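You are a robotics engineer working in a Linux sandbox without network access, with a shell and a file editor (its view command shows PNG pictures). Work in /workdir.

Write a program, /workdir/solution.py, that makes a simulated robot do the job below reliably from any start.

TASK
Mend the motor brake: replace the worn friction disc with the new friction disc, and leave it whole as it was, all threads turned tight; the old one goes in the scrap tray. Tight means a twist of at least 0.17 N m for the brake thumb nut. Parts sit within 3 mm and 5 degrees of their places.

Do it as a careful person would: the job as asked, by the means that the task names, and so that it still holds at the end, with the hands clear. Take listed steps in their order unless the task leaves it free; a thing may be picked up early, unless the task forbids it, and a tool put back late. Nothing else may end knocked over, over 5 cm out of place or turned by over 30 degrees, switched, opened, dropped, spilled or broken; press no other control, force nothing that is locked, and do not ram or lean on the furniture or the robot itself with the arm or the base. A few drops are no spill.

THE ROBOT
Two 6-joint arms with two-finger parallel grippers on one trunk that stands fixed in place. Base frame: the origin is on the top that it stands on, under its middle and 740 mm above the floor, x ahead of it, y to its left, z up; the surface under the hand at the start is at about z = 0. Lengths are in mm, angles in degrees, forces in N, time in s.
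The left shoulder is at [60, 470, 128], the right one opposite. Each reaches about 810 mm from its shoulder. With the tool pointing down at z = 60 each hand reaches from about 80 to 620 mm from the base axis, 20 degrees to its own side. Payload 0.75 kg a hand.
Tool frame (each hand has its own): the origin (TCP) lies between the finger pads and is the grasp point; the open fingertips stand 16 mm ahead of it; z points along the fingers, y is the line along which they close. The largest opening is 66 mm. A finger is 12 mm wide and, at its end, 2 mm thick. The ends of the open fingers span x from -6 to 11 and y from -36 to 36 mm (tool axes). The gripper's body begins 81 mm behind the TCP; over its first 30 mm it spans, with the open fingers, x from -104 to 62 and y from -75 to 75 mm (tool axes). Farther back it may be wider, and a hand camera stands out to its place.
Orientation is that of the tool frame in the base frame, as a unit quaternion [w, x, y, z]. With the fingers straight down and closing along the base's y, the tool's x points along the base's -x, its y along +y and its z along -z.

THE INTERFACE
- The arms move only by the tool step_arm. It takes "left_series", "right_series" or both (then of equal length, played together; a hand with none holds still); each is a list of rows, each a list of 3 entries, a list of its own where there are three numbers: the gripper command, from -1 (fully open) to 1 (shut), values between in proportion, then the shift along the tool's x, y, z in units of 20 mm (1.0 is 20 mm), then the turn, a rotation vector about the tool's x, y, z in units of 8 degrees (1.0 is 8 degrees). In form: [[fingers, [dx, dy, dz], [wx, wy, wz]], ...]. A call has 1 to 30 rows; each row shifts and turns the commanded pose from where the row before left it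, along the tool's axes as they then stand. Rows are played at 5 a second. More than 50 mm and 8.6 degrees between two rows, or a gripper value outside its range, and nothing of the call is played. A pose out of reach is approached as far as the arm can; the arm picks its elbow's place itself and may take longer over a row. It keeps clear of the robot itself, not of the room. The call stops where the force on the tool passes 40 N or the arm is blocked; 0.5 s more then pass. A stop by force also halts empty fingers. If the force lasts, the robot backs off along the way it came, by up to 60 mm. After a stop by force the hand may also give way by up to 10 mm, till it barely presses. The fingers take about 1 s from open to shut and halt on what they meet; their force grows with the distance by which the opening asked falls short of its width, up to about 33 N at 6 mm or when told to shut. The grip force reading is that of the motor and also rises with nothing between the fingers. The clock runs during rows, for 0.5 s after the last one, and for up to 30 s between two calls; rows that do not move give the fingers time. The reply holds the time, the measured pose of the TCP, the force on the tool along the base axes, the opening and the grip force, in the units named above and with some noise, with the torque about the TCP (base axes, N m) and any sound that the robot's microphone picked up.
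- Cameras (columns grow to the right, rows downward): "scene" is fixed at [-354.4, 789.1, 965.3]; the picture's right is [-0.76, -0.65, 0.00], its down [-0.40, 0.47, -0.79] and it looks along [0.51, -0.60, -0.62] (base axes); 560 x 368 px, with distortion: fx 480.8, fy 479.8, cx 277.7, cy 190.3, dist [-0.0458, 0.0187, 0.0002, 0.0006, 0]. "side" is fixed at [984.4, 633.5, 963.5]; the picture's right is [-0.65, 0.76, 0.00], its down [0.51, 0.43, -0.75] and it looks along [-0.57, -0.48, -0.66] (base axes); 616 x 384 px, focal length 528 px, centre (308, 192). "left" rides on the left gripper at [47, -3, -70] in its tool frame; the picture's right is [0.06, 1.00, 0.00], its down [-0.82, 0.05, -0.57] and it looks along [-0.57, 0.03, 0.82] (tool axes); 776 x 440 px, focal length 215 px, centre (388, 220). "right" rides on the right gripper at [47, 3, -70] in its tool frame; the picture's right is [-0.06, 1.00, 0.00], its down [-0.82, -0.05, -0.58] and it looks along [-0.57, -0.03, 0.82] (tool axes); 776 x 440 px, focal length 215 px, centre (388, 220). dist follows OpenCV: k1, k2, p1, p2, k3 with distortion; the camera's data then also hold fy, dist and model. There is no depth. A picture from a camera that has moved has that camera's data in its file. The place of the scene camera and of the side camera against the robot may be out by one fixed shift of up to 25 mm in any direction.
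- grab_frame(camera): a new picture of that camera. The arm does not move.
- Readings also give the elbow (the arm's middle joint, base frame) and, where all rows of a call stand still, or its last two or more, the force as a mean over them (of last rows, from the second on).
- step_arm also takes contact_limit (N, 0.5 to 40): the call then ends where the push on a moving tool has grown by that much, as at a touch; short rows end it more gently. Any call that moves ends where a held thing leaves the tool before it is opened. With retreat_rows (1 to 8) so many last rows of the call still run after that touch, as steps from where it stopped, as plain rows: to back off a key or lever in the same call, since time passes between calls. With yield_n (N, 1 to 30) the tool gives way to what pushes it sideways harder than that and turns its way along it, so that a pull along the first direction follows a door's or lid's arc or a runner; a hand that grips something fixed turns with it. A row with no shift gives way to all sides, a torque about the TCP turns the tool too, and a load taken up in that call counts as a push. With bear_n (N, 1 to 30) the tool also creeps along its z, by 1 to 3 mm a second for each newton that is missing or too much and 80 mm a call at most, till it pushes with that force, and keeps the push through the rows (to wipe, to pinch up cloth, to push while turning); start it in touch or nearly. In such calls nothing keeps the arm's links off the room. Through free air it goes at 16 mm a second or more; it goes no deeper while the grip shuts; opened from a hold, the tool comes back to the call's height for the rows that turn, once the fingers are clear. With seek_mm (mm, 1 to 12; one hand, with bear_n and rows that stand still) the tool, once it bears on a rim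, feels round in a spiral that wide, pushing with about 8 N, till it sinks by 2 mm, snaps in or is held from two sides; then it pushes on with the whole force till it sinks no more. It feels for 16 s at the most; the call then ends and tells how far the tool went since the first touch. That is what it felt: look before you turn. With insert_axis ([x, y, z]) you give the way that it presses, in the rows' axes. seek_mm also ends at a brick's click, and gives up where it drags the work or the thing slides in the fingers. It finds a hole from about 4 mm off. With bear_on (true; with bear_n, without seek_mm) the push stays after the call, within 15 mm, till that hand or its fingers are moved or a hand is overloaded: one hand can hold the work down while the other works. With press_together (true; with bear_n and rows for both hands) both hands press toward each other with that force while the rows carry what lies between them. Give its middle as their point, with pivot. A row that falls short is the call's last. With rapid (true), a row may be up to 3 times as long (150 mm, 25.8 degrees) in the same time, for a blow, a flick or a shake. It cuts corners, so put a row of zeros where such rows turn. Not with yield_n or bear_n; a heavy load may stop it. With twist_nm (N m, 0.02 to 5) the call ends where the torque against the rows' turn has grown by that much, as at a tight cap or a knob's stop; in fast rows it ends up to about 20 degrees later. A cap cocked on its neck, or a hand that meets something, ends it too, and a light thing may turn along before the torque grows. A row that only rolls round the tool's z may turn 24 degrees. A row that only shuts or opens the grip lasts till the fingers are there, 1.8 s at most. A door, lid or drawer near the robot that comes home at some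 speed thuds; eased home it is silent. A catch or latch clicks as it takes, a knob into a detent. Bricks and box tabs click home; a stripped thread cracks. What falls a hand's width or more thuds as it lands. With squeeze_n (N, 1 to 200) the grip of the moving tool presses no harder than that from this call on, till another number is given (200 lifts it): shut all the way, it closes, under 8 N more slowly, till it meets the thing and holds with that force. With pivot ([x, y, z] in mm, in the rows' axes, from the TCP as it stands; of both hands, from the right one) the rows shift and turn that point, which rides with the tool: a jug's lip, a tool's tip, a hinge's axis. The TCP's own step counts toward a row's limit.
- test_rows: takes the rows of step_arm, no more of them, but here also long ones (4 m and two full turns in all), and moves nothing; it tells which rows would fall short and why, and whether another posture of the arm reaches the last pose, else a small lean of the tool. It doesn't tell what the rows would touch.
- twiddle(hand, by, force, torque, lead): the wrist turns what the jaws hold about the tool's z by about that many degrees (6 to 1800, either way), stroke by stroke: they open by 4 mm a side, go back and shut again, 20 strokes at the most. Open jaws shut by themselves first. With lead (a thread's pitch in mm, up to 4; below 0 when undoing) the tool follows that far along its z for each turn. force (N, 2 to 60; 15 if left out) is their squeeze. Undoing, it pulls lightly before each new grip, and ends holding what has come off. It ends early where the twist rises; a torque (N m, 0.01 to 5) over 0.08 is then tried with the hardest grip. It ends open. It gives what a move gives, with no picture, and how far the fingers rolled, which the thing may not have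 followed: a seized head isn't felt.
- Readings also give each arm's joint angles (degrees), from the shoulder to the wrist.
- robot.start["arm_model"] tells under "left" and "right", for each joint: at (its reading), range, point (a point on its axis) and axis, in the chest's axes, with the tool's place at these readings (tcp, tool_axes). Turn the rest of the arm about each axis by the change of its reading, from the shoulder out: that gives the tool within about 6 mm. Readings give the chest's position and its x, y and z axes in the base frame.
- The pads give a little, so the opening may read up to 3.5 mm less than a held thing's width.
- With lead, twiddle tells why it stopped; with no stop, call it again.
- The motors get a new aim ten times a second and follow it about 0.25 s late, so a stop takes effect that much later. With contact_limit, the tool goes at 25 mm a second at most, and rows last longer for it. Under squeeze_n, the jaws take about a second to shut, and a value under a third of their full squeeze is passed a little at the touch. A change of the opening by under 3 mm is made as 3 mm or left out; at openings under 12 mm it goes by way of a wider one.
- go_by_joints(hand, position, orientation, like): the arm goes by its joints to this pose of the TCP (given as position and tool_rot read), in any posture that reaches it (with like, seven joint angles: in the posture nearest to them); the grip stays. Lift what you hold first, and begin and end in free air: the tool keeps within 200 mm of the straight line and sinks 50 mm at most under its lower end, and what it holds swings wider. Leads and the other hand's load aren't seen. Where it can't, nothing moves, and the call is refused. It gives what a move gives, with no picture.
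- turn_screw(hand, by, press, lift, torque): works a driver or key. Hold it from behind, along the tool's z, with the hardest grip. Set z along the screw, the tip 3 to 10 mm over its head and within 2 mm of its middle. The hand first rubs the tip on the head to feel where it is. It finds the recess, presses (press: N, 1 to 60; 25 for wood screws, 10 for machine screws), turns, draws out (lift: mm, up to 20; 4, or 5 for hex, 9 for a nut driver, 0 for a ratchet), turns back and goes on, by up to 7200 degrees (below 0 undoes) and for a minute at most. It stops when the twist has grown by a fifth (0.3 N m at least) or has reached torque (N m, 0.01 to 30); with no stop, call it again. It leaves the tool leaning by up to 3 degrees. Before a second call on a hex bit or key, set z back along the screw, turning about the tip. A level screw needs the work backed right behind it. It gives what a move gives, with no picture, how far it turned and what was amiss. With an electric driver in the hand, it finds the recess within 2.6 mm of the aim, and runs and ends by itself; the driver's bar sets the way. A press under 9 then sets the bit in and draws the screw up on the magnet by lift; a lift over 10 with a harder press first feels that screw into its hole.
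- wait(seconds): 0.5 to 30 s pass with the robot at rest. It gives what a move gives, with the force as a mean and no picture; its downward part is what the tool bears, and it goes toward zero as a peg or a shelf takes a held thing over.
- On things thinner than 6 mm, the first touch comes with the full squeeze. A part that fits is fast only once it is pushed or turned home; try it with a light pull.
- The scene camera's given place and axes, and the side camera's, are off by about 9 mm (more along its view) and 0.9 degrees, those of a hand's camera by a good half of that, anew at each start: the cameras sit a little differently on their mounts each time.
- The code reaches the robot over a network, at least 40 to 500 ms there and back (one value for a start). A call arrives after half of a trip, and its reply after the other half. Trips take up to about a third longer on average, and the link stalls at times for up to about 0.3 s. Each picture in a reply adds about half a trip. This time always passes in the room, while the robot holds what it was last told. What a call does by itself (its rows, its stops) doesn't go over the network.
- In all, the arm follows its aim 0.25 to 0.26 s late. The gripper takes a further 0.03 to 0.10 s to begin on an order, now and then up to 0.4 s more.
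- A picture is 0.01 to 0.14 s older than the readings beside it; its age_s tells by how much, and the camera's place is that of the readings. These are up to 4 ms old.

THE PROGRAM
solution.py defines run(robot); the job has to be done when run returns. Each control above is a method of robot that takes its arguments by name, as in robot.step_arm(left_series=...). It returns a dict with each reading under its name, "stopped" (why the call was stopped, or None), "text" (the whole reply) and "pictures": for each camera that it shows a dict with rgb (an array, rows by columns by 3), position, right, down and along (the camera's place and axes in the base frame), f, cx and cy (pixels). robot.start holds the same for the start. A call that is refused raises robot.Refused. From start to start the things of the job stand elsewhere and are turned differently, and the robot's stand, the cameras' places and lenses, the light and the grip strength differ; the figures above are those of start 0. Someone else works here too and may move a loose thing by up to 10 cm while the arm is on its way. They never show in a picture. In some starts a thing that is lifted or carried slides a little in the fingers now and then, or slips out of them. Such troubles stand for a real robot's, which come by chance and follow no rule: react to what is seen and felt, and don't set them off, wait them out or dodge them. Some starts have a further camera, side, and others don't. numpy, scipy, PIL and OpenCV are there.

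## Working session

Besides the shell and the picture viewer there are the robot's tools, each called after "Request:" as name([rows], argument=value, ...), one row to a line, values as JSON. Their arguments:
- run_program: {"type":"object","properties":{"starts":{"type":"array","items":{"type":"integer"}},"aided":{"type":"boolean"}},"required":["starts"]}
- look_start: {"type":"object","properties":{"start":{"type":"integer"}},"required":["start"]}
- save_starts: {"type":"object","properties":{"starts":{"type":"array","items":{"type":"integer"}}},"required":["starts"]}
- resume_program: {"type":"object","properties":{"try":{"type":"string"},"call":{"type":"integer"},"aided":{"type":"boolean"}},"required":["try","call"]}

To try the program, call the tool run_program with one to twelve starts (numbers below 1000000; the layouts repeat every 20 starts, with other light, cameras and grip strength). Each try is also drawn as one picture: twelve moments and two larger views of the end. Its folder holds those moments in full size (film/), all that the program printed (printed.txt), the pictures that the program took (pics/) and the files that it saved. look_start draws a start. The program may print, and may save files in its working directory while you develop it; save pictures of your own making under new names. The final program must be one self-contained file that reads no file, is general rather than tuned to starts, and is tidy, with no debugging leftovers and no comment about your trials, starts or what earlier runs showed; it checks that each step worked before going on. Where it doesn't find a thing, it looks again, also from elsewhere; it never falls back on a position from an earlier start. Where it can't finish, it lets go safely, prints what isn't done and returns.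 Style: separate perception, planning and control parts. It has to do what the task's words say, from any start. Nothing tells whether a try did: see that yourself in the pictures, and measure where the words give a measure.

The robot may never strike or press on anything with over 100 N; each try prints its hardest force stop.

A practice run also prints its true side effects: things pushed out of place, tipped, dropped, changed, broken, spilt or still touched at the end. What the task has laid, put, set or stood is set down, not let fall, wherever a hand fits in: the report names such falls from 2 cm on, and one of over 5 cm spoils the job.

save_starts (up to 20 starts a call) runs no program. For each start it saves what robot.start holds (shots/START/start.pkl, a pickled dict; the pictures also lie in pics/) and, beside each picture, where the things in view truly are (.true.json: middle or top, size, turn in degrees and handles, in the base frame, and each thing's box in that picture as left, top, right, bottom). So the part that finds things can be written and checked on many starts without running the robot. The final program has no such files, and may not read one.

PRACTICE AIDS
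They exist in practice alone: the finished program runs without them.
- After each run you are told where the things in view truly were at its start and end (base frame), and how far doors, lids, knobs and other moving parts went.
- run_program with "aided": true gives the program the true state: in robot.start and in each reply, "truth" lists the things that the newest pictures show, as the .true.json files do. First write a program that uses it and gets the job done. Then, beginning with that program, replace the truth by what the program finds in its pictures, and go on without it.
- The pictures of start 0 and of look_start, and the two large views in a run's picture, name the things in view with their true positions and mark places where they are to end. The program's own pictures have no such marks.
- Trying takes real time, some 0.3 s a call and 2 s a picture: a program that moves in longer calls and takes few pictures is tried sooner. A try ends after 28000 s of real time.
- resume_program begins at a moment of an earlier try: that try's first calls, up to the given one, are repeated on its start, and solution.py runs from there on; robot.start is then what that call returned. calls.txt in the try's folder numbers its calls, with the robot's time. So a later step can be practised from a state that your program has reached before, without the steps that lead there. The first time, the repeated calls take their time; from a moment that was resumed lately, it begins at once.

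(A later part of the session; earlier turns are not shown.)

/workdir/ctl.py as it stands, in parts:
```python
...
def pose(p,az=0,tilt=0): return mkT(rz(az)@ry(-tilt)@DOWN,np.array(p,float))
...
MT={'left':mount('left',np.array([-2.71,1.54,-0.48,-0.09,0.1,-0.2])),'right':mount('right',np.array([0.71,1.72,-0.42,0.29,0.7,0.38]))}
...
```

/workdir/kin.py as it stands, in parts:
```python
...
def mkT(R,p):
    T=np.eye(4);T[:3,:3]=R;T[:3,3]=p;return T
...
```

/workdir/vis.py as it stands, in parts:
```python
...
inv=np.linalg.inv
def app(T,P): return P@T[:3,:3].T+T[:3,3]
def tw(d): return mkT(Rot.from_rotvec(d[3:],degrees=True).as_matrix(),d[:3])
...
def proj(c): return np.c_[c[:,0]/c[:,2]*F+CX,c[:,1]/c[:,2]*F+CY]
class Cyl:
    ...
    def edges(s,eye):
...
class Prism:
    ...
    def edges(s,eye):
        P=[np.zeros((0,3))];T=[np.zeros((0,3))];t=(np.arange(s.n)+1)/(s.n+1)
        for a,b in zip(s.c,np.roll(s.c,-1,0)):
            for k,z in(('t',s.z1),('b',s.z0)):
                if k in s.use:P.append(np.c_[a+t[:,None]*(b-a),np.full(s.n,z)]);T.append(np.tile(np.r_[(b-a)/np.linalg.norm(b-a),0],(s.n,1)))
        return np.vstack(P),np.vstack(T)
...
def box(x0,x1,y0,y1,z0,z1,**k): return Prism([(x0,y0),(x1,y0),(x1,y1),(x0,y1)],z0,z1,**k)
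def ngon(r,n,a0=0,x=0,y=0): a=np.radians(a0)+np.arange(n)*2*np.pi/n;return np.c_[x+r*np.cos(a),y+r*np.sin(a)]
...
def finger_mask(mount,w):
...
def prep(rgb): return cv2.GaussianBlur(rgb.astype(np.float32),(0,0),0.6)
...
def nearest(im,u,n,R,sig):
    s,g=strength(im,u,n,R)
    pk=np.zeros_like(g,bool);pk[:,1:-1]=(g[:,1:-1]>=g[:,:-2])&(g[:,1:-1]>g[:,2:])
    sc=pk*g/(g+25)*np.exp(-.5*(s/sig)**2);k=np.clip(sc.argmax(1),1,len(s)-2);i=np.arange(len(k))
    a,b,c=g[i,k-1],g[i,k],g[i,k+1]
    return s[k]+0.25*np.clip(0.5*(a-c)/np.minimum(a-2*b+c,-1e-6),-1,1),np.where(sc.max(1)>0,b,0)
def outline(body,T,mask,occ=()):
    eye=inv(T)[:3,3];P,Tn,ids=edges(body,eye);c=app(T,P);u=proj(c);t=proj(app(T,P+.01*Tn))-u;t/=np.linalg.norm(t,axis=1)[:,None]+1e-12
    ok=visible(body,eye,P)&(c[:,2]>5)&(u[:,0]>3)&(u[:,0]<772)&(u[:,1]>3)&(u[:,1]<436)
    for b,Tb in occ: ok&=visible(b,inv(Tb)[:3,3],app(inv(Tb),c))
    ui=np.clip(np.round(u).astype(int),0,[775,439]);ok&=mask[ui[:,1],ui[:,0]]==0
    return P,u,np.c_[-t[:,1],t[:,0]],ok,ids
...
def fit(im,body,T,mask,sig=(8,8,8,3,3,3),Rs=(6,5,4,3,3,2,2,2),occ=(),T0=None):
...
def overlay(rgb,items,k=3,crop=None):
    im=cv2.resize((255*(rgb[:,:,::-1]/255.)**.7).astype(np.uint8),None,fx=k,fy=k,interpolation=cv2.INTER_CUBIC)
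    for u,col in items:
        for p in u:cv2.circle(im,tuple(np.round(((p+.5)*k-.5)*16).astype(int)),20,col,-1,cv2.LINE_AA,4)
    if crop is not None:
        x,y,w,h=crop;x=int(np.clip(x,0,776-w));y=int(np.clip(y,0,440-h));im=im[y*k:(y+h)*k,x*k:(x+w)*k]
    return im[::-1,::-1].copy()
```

View /workdir/v/a1.png

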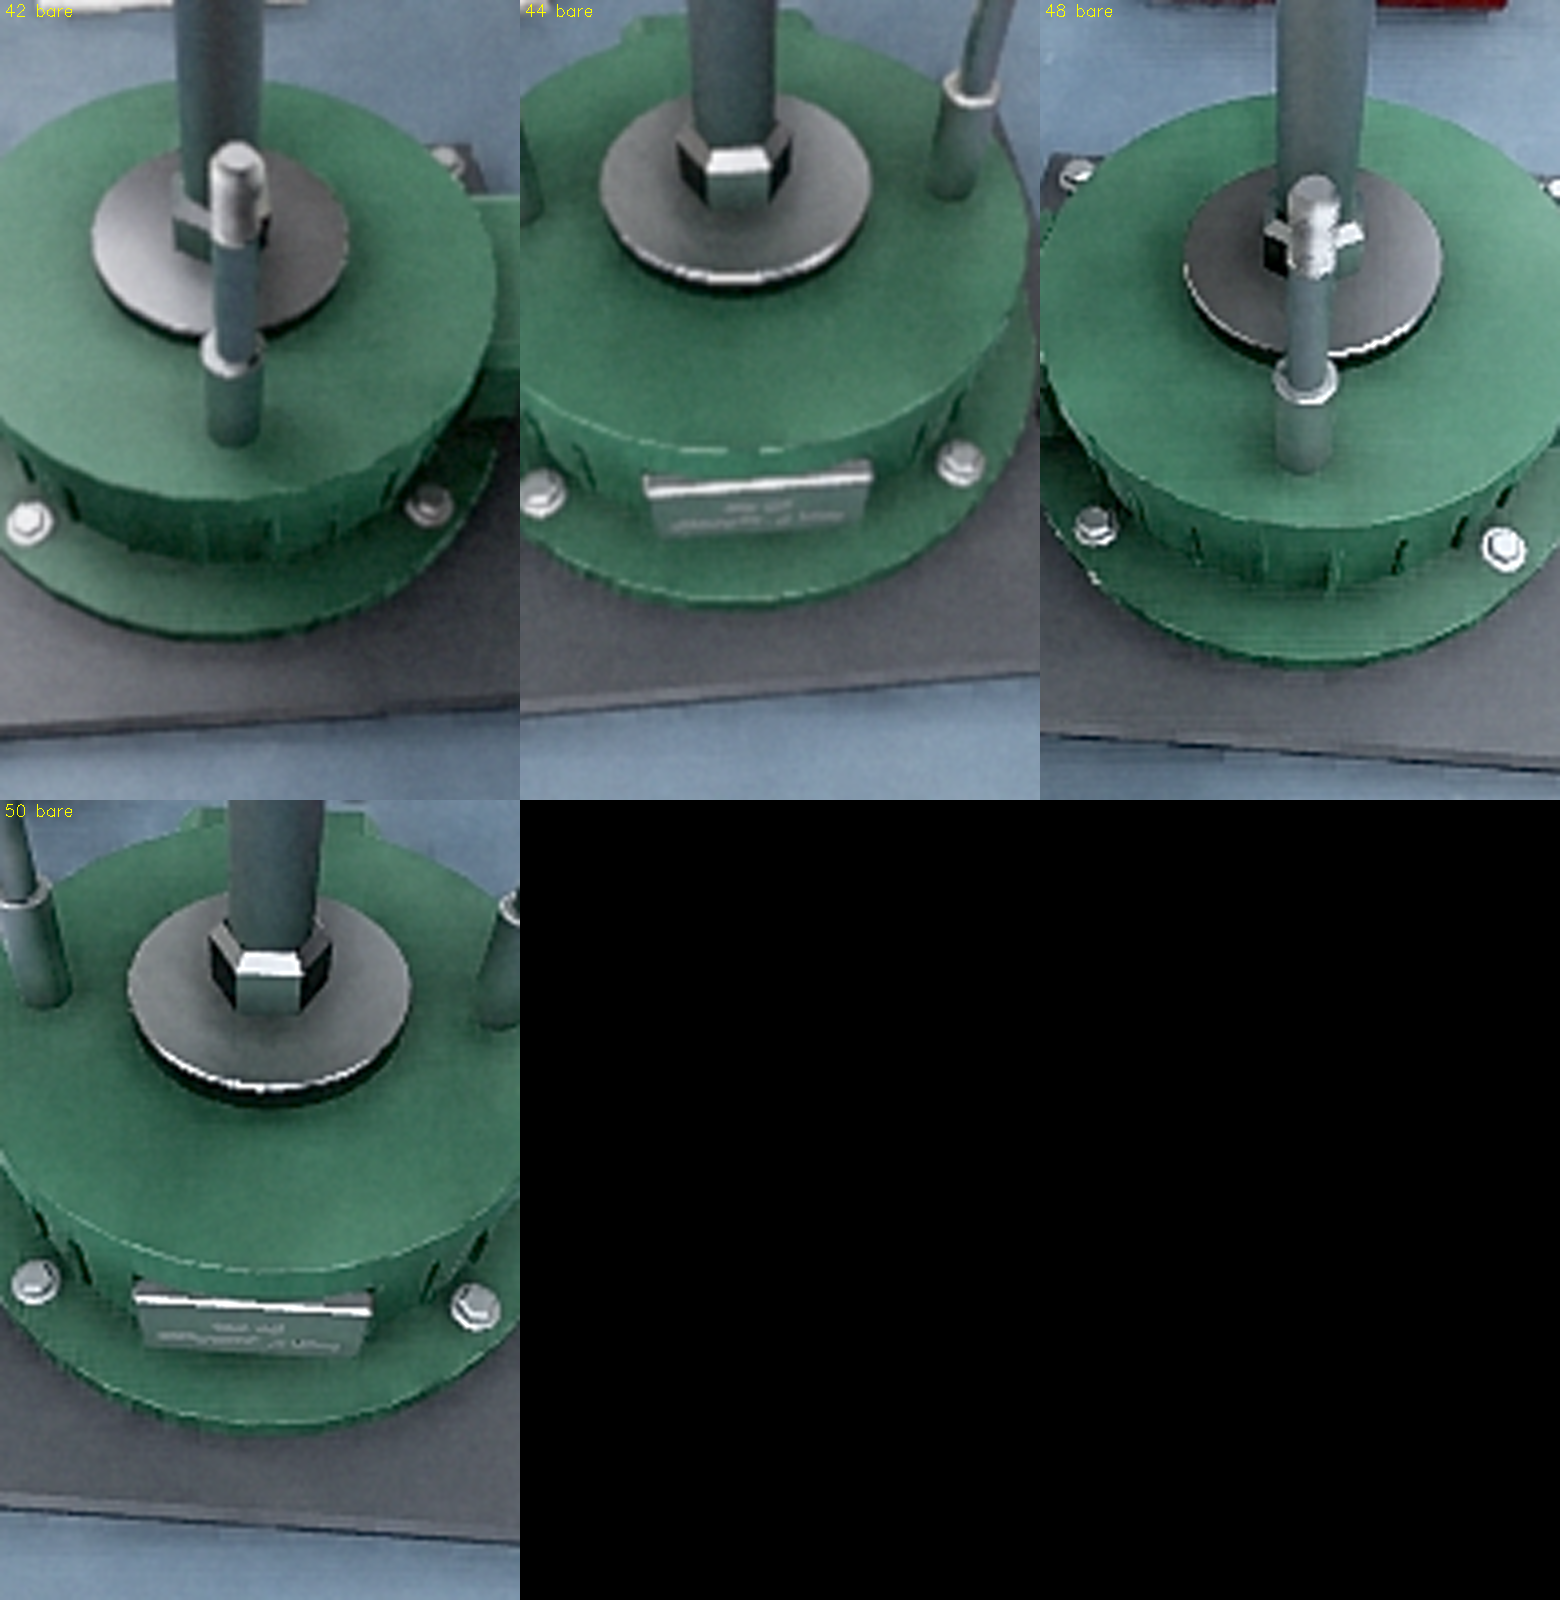

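```bash
cd /workdir; cat > ba3.py <<'E'
from vis import *
exec(open('ctl.py').read())
L=pickle.load(open('runs/008_start0/log.pkl','rb'))
par=dict(a=80.5,t=6,b=68.8,wr=5.9,fr=66.3,fz=13.5,tr=55.3,tz=50.8,bx=72.5,by=20,bz=43,pr=26,pz=58,sr=4.6,sz=75,sy=41,st=3,tip=113,tipr=2.2,shr=7,shz=121,sh2=6,shtop=140,shtr=5,
 fbx=41.5,fby=41.5,fbr=4.7,mr=29,mo=25,mi=14,mb=9,mer=8.5,meh=3.5,mw=6,ar=29,ab=12.5,aer=9.5,aeh=5.5,aw=6.5,dr=26,di=16,dh=11,hub=10.4,hubz=66)
def hexa(r,z0,z1,**k): return Prism(ngon(r,6,30),z0,z1,n=3,**k)
def ring(r,z,x=0,y=0,n=40): return Cyl(r,z,z,x,y,n=n,use='t',solid=False)
def M_brake(g,parts):
    B=[box(-g.a,g.a,-g.a,g.a,0,g.t,n=24),Cyl(g.fr,g.t,g.fz,n=70,use='tb'),Cyl(52,g.fz,44,use=''),Cyl(g.tr,g.tz-9,g.tz,n=70,use='t'),box(50,g.bx,-g.by,g.by,20,g.bz,n=6,use='t'),box(-58,-50,-20,20,18,40,use='')]
    for i in(1,-1):
        for j in(1,-1):B+=[Cyl(g.wr,g.t,g.t+1,i*g.b,j*g.b,n=12,use='t'),Cyl(4.5,g.t,g.t+4,i*g.b,j*g.b,use=''),Cyl(g.fbr,g.fz,g.fz+1,i*g.fbx,j*g.fby,n=10,use='t'),Cyl(3.5,g.fz,g.fz+4,i*g.fbx,j*g.fby,use='')]
        B+=[Cyl(g.sr,g.tz,g.sz,0,g.sy*i,n=12,use='bst'),Cyl(g.st,g.sz,g.tip-.8,0,g.sy*i,n=12,use='st'),ring(g.tipr,g.tip,0,g.sy*i,10)]
    B+=[Cyl(g.shr,68,g.shz,n=16,use='st'),Cyl(g.sh2,g.shz,g.shtop-1,n=16,use='st'),ring(g.shtr,g.shtop,n=16),Cyl(g.pr,55,g.pz,use='t')]
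    if 'd' not in parts:B+=[hexa(g.hub,g.pz,g.hubz)]
    for k,f,z in(('m',M_mag,76),('a',M_arm,67),('d',M_disc,58)):
        if k in parts:B+=f(g,z)
    return B
def M_mag(g,z=0):
    B=[Cyl(g.mr,z,z+26,use='t'),ring(g.mo,z+26),ring(g.mi,z+26),ring(g.mb,z+26,n=24)]
    for i in(1,-1):B+=[Cyl(g.mer,z,z+25.9,0,g.sy*i,n=20,use='t'),ring(g.meh,z+26,0,g.sy*i,14),box(-g.mw,g.mw,*sorted((27*i,37*i)),z,z+25.9,use='t',n=4)]
    return B
def M_arm(g,z=0):
    B=[Cyl(g.ar,z,z+8,use='t'),ring(g.ab,z+8,n=24)]
    for i in(1,-1):B+=[Cyl(g.aer,z,z+7.9,0,g.sy*i,n=20,use='t'),ring(g.aeh,z+8,0,g.sy*i,14),box(-g.aw,g.aw,*sorted((27*i,37*i)),z,z+7.9,use='t',n=4)]
    return B
def M_disc(g,z=0): return [Cyl(g.dr,z,z+9,use='t'),ring(g.di,z+9),hexa(g.dh,z+9,z+9,use='t',solid=False)]
G_=lambda p:type('P',(),p)
WB=mkT(np.eye(3),[295,0,0]);V=[]
for i,l in enumerate(L):
    if i>=10 and len(l)>5:
        h=l[1];V.append(dict(i=i,im=prep(l[3]['rgb']),mk=cv2.dilate(finger_mask(MT[h],l[2][h+'_width']),np.ones((7,7))),T=inv(l[5]['tool']@MT[h])@WB,f=lambda g,p=l[5]['parts']:M_brake(g,p)))
for i0,idx,f,z in((12,(14,16,18),M_mag,76),(22,(24,26,28),M_arm,67),(32,(37,38),M_disc,58)):
    for i in idx:
        l=L[i];h=l[1];T=inv(pose([0,0,{76:102,67:83,58:75}[z]-z],-90 if h=='left' else 90)@MT[h]);im=prep(l[3]['rgb']);mk=cv2.dilate(finger_mask(MT[h],l[2][h+'_width']),np.ones((3,3)))
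        T,q=fit(im,f(G_(par)),T,mk,sig=(3,3,3,2,2,2),Rs=(10,8,6,5,4,3));V.append(dict(i=i,im=im,mk=mk,T=T,f=f))
ks=list(par)
for R in(5,4,4,3,3,2,2,2,1.5,1.5):
    H=np.eye(len(ks))*.3;gv=np.zeros(len(ks));st=[];rs=[]
    for v in V:
        T=v['T'];P,u,n,ok,ids=outline(v['f'](G_(par)),T,v['mk']);P,u,n=P[ok],u[ok],n[ok];off,g=nearest(v['im'],u,n,R,R*.6);r=-off;eye=inv(T)[:3,3]
        f=lambda P,T:((proj(app(T,P))-u)*n).sum(1)*1e3
        Jp=np.array([f(edges(v['f'](G_({**par,k:par[k]+1e-3})),eye)[0][ok],T) for k in ks]).T;Jc=np.array([f(P,T@tw(np.eye(6)[k]*1e-3)) for k in range(6)]).T
        w=g*g/(g*g+150)/(1+(r/(R*.25))**2);A=inv(Jc.T@(Jc*w[:,None])+1e-1*np.eye(6));C=Jc.T@(Jp*w[:,None]);b=Jc.T@(w*r)
        H+=Jp.T@(Jp*w[:,None])-C.T@A@C;gv+=Jp.T@(w*r)-C.T@A@b;st.append((A,C,b));rs.append(r)
    H[ks.index('pz'),ks.index('pz')]+=1e4
    dp=-np.linalg.solve(H,gv)
    for k,v in zip(ks,dp):par[k]+=v
    for v,(A,C,b) in zip(V,st):v['T']=v['T']@tw(-A@(b+C@dp))
    print(R,np.median(abs(np.concatenate(rs))))
print({k:round(float(v),2) for k,v in par.items()})
out=[]
for v in V:
    if v['i'] in(12,22,32,42,47,50,18,28):
        P,u,n,ok,ids=outline(v['f'](G_(par)),v['T'],v['mk']);out.append(overlay(L[v['i']][3]['rgb'],[(u[ok],(0,0,255))],crop=(310,40,160,270)))
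cv2.imwrite('v/a.png',np.vstack([np.hstack(out[:4]),np.hstack(out[4:])]))
E
time python3 ba3.py
```

```text
5 0.4825726989656687
4 0.35365116596221924
4 0.3203139752149582
3 0.29118873178958893
3 0.27812151052057743
2 0.2590105012059212
2 0.2534762730356306
2 0.2502099068224197
1.5 0.24542769649997354
1.5 0.2409157156944275
{'a': 80.07, 't': 7.08, 'b': 68.35, 'wr': 5.89, 'fr': 65.82, 'fz': 15.76, 'tr': 54.82, 'tz': 51.99, 'bx': 72.01, 'by': 20.27, 'bz': 44.19, 'pr': 24.99, 'pz': 57.99, 'sr': 4.7, 'sz': 75.17, 'sy': 41.0, 'st': 2.94, 'tip': 113.88, 'tipr': 2.0, 'shr': 6.95, 'shz': 121.52, 'sh2': 4.93, 'shtop': 140.07, 'shtr': 4.8, 'fbx': 41.7, 'fby': 41.53, 'fbr': 4.58, 'mr': 28.92, 'mo': 23.93, 'mi': 13.98, 'mb': 8.91, 'mer': 8.38, 'meh': 3.64, 'mw': 6.52, 'ar': 28.91, 'ab': 12.85, 'aer': 9.4, 'aeh': 4.99, 'aw': 7.16, 'dr': 25.13, 'di': 15.19, 'dh': 10.72, 'hub': 10.32, 'hubz': 67.48}
real	0m19.522s
user	0m36.229s
sys	0m0.252s
```

View /workdir/v/a.png

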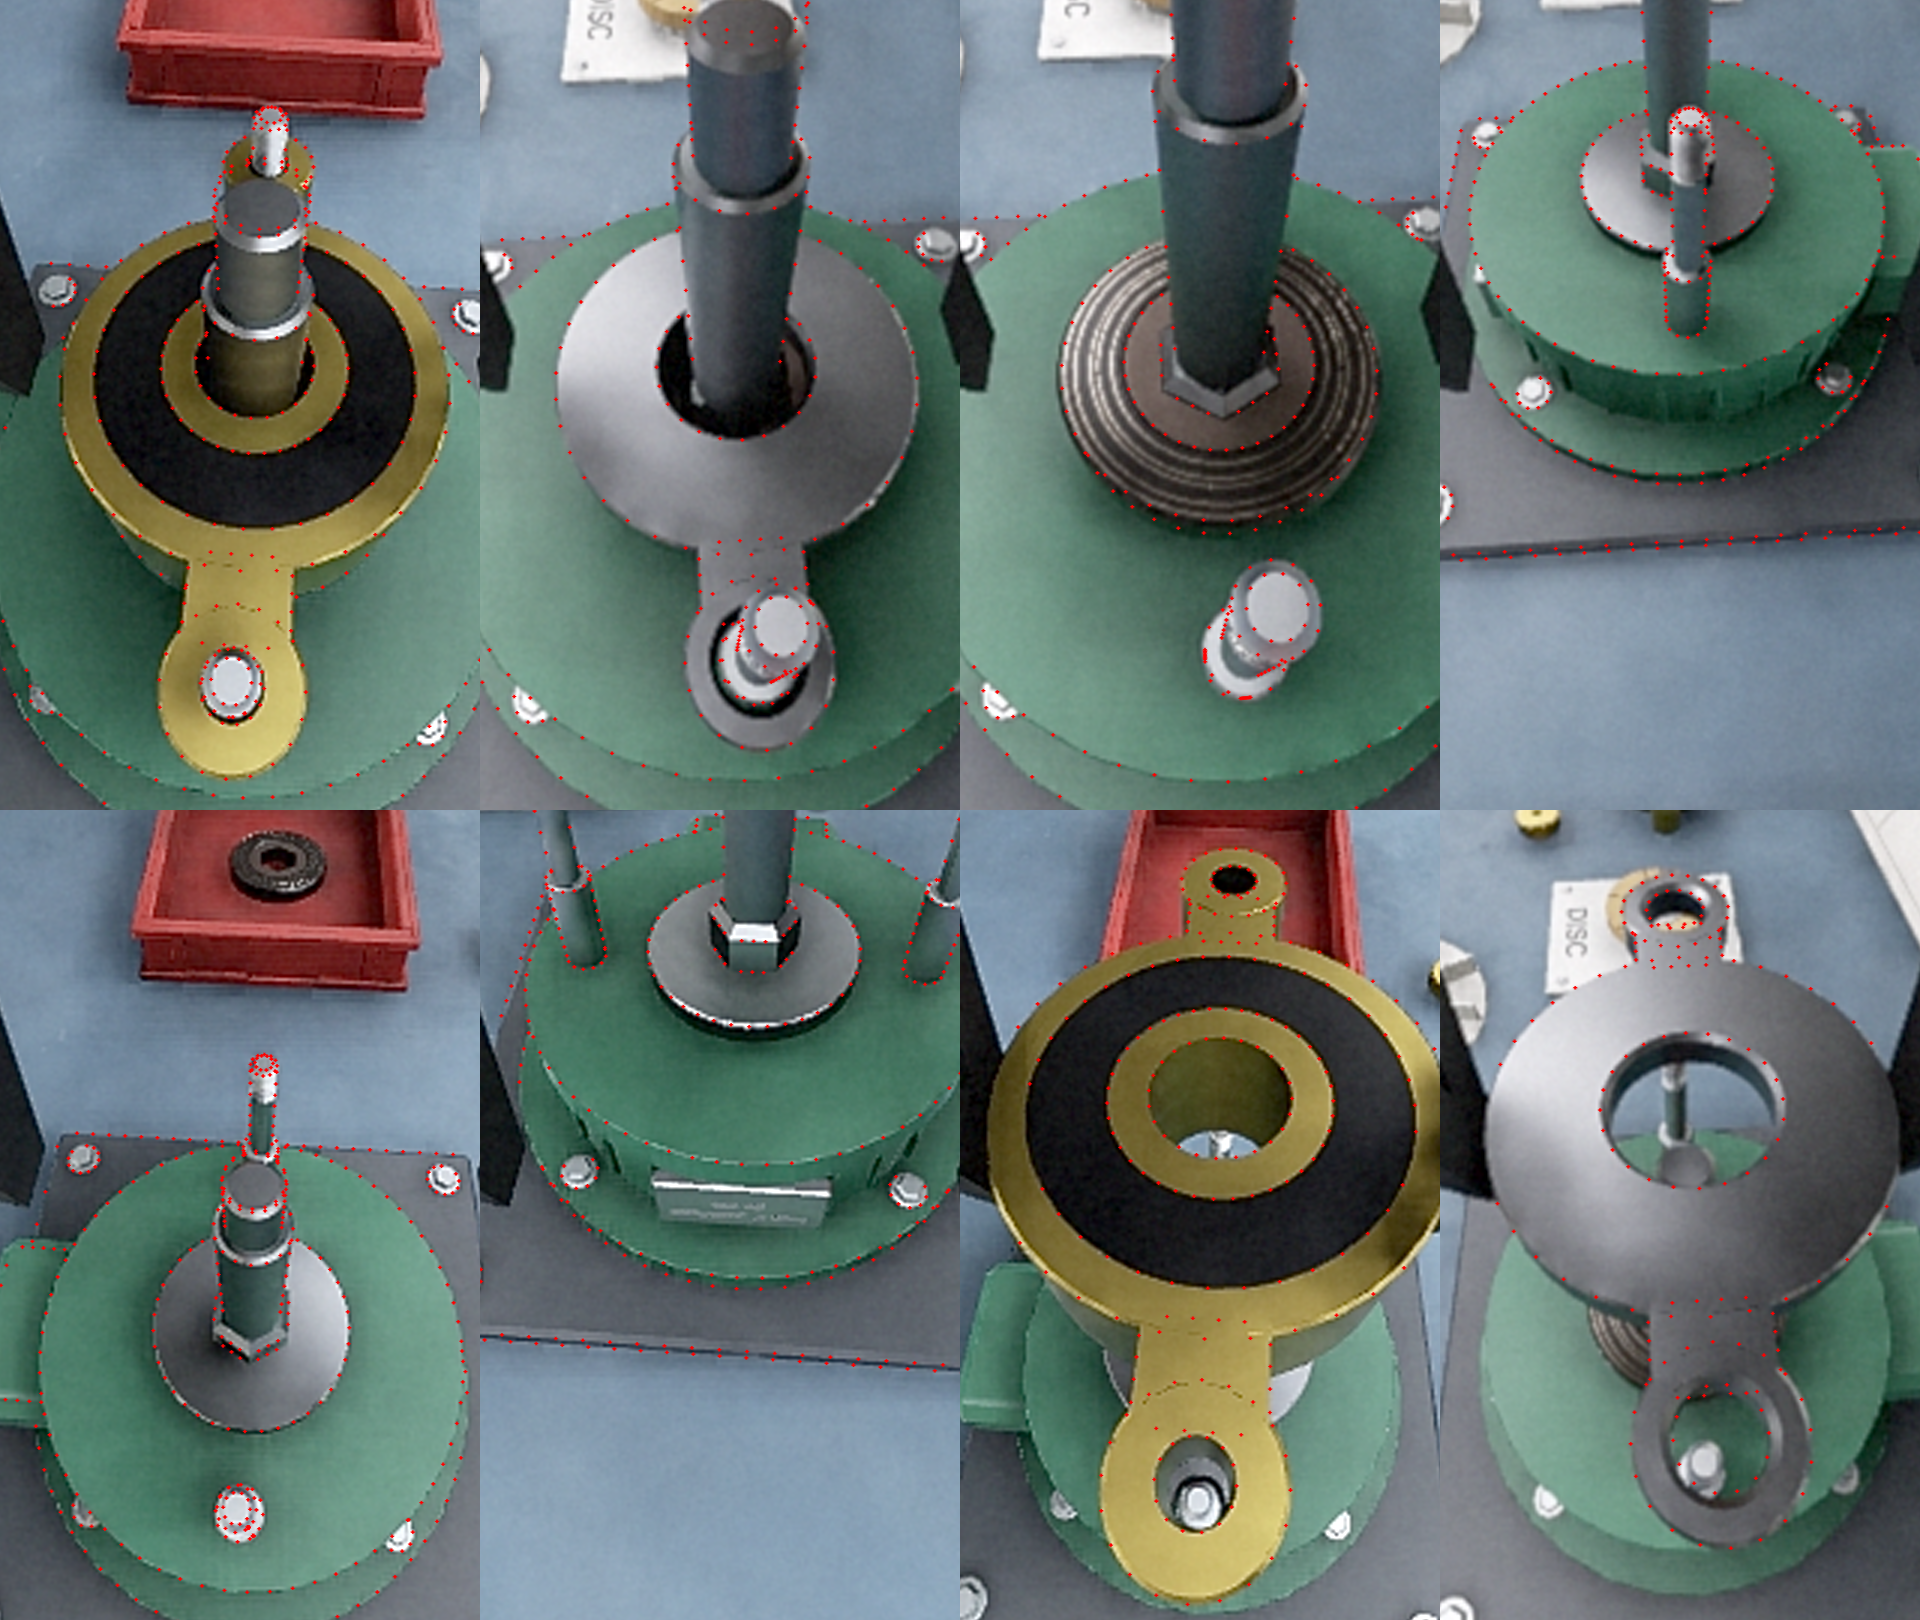

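```bash
cd /workdir; python3 - <<'E'
import pickle,json,glob,numpy as np,cv2
from kin import *
o=[]
for s in range(20):
    S=pickle.load(open(f'shots/{s}/start.pkl','rb'));T={}
    for f in glob.glob(f'shots/{s}/pics/*.true.json'):
        j=json.load(open(f));j=j if isinstance(j,list) else j.get('things',j)
        for t in j:T[t['name']]=t
    g=lambda n:(T[n]['centre'][:2],T[n]['yaw'])
    print(s,'L',np.round(S['left_position']),'R',np.round(S['right_position']),'brake',g('white brake fan')[0],'disc',g('new friction disc'),'leaf',g('brake leaflet'),T['brake leaflet']['size'][1], [ (k,T[k].get('centre',[0,0])[:2]) for k in T if not any(w in k for w in('brake','friction','scrap'))][:2])
    o.append(cv2.resize(S['pictures']['left' if s%2 else 'right']['rgb'][::-1,::-1,::-1],None,fx=.5,fy=.5,interpolation=cv2.INTER_AREA))
cv2.imwrite('v/a.png',np.vstack([np.hstack(o[i:i+4]) for i in range(0,20,4)]))
print(S['arm_model']['left'])
E
```

```text
0 L [273.  98. 304.] R [ 265. -117.  304.] brake [295.0, 0.0] disc ([295.0, 200.0], -76.0) leaf ([513.0, 271.0], -85.0) 193.0 []
1 L [282.  69. 304.] R [ 306. -179.  304.] brake [295.0, 0.0] disc ([300.0, 201.0], -71.0) leaf ([519.0, 102.0], -95.0) 193.0 []
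2 L [276.  88. 304.] R [ 255. -136.  330.] brake [245.0, 0.0] disc ([245.0, 200.0], -76.0) leaf ([503.0, 243.0], -105.0) 193.0 []
3 L [270. 108. 304.] R [ 304. -182.  305.] brake [295.0, 0.0] disc ([295.0, 200.0], -76.0) leaf ([629.0, 117.0], -79.0) 193.0 []
4 L [265. 119. 305.] R [ 305. -180.  327.] brake [295.0, 0.0] disc ([297.0, 198.0], -76.0) leaf ([542.0, 255.0], -89.0) 193.0 []
5 L [257. 135. 305.] R [ 301. -470.  326.] brake [245.0, 50.0] disc ([242.0, 249.0], -75.0) leaf ([540.0, 161.0], -110.0) 193.0 [('slot nut', [585.0, -474.0]), ('hex nut', [585.0, -599.0])]
6 L [397. 470. 302.] R [ 274. -224.  306.] brake [295.0, -50.0] disc ([301.0, 147.0], -75.0) leaf ([507.0, 184.0], -96.0) 193.0 []
7 L [351. 337. 306.] R [ 300. -470.  326.] brake [195.0, 100.0] disc ([202.0, 303.0], -76.0) leaf ([428.0, 245.0], -106.0) 193.0 [('hex nut', [575.0, -513.0]), ('slot nut', [575.0, -388.0])]
8 L [283.  65. 304.] R [ 318. -271.  306.] brake [295.0, -50.0] disc ([294.0, 153.0], -75.0) leaf ([590.0, 70.0], -74.0) 193.0 []
9 L [277.  87. 304.] R [ 300. -188.  305.] brake [295.0, 0.0] disc ([292.0, 203.0], -74.0) leaf ([601.0, 167.0], -73.0) 193.0 []
10 L [397. 470. 301.] R [ 319. -271.  305.] brake [295.0, -50.0] disc ([292.0, 145.0], -78.0) leaf ([493.0, 121.0], -89.0) 193.0 []
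11 L [279.  81. 304.] R [ 271. -105.  304.] brake [295.0, 0.0] disc ([296.0, 194.0], -84.0) leaf ([530.0, 95.0], -101.0) 193.0 []
12 L [291. 203. 305.] R [277. -86. 304.] brake [245.0, 50.0] disc ([241.0, 245.0], -71.0) leaf ([432.0, 350.0], -85.0) 193.0 []
13 L [278.  83. 304.] R [ 302. -186.  305.] brake [295.0, 0.0] disc ([295.0, 200.0], -76.0) leaf ([574.0, 75.0], -85.0) 193.0 []
14 L [398. 470. 302.] R [ 278. -219.  305.] brake [295.0, -50.0] disc ([295.0, 150.0], -76.0) leaf ([582.0, -5.0], -94.0) 193.0 []
15 L [270. 107. 304.] R [ 307. -177.  305.] brake [295.0, 0.0] disc ([295.0, 200.0], -76.0) leaf ([519.0, 193.0], -89.0) 193.0 []
16 L [291. 202. 305.] R [285. -56. 304.] brake [295.0, 100.0] disc ([293.0, 308.0], -74.0) leaf ([562.0, 161.0], -99.0) 193.0 []
17 L [263. 124. 305.] R [282. -71. 303.] brake [245.0, 50.0] disc ([254.0, 256.0], -76.0) leaf ([501.0, 87.0], -80.0) 193.0 []
18 L [294. 199. 304.] R [ 300. -470.  326.] brake [245.0, 50.0] disc ([239.0, 249.0], -70.0) leaf ([502.0, 319.0], -105.0) 193.0 [('slot nut', [585.0, -474.0]), ('hex nut', [585.0, -599.0])]
19 L [281.  77. 305.] R [ 266. -115.  304.] brake [195.0, 0.0] disc ([195.0, 200.0], -76.0) leaf ([516.0, 126.0], -102.0) 193.0 []
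{'at': [60.72, 25.5, 0.01, 38.59, -0.03, 116.56, 60.58], 'range': [[-175.0, 175.0], [-104.0, 70.0], [0.0, 0.0], [2.0, 178.0], [-175.0, 175.0], [-105.0, 126.0], [-175.0, 175.0]], 'point': [[60.0, 470.0, -48.0], [60.0, 470.0, 0.0], [60.0, 470.0, 0.0], [149.5, 310.5, 245.2], [237.4, 153.5, 332.5], [281.4, 75.1, 376.2], [280.9, 76.1, 271.5]], 'axis': [[0.0, 0.0, -1.0], [0.8722, 0.4891, 0.0], [0.0, 0.0, 0.0], [0.8722, 0.4891, 0.0], [-0.4399, 0.7846, -0.4369], [0.8721, 0.4893, 0.0005], [0.0051, -0.0101, 0.9999]], 'slides': [False, False, False, False, False, False, False], 'tcp': [280.5, 77.1, 176.5], 'tool_axes': [[-1.0, 0.0014, 0.0044], [0.0015, 0.9999, 0.0101], [-0.0043, 0.0101, -0.9999]]}
```

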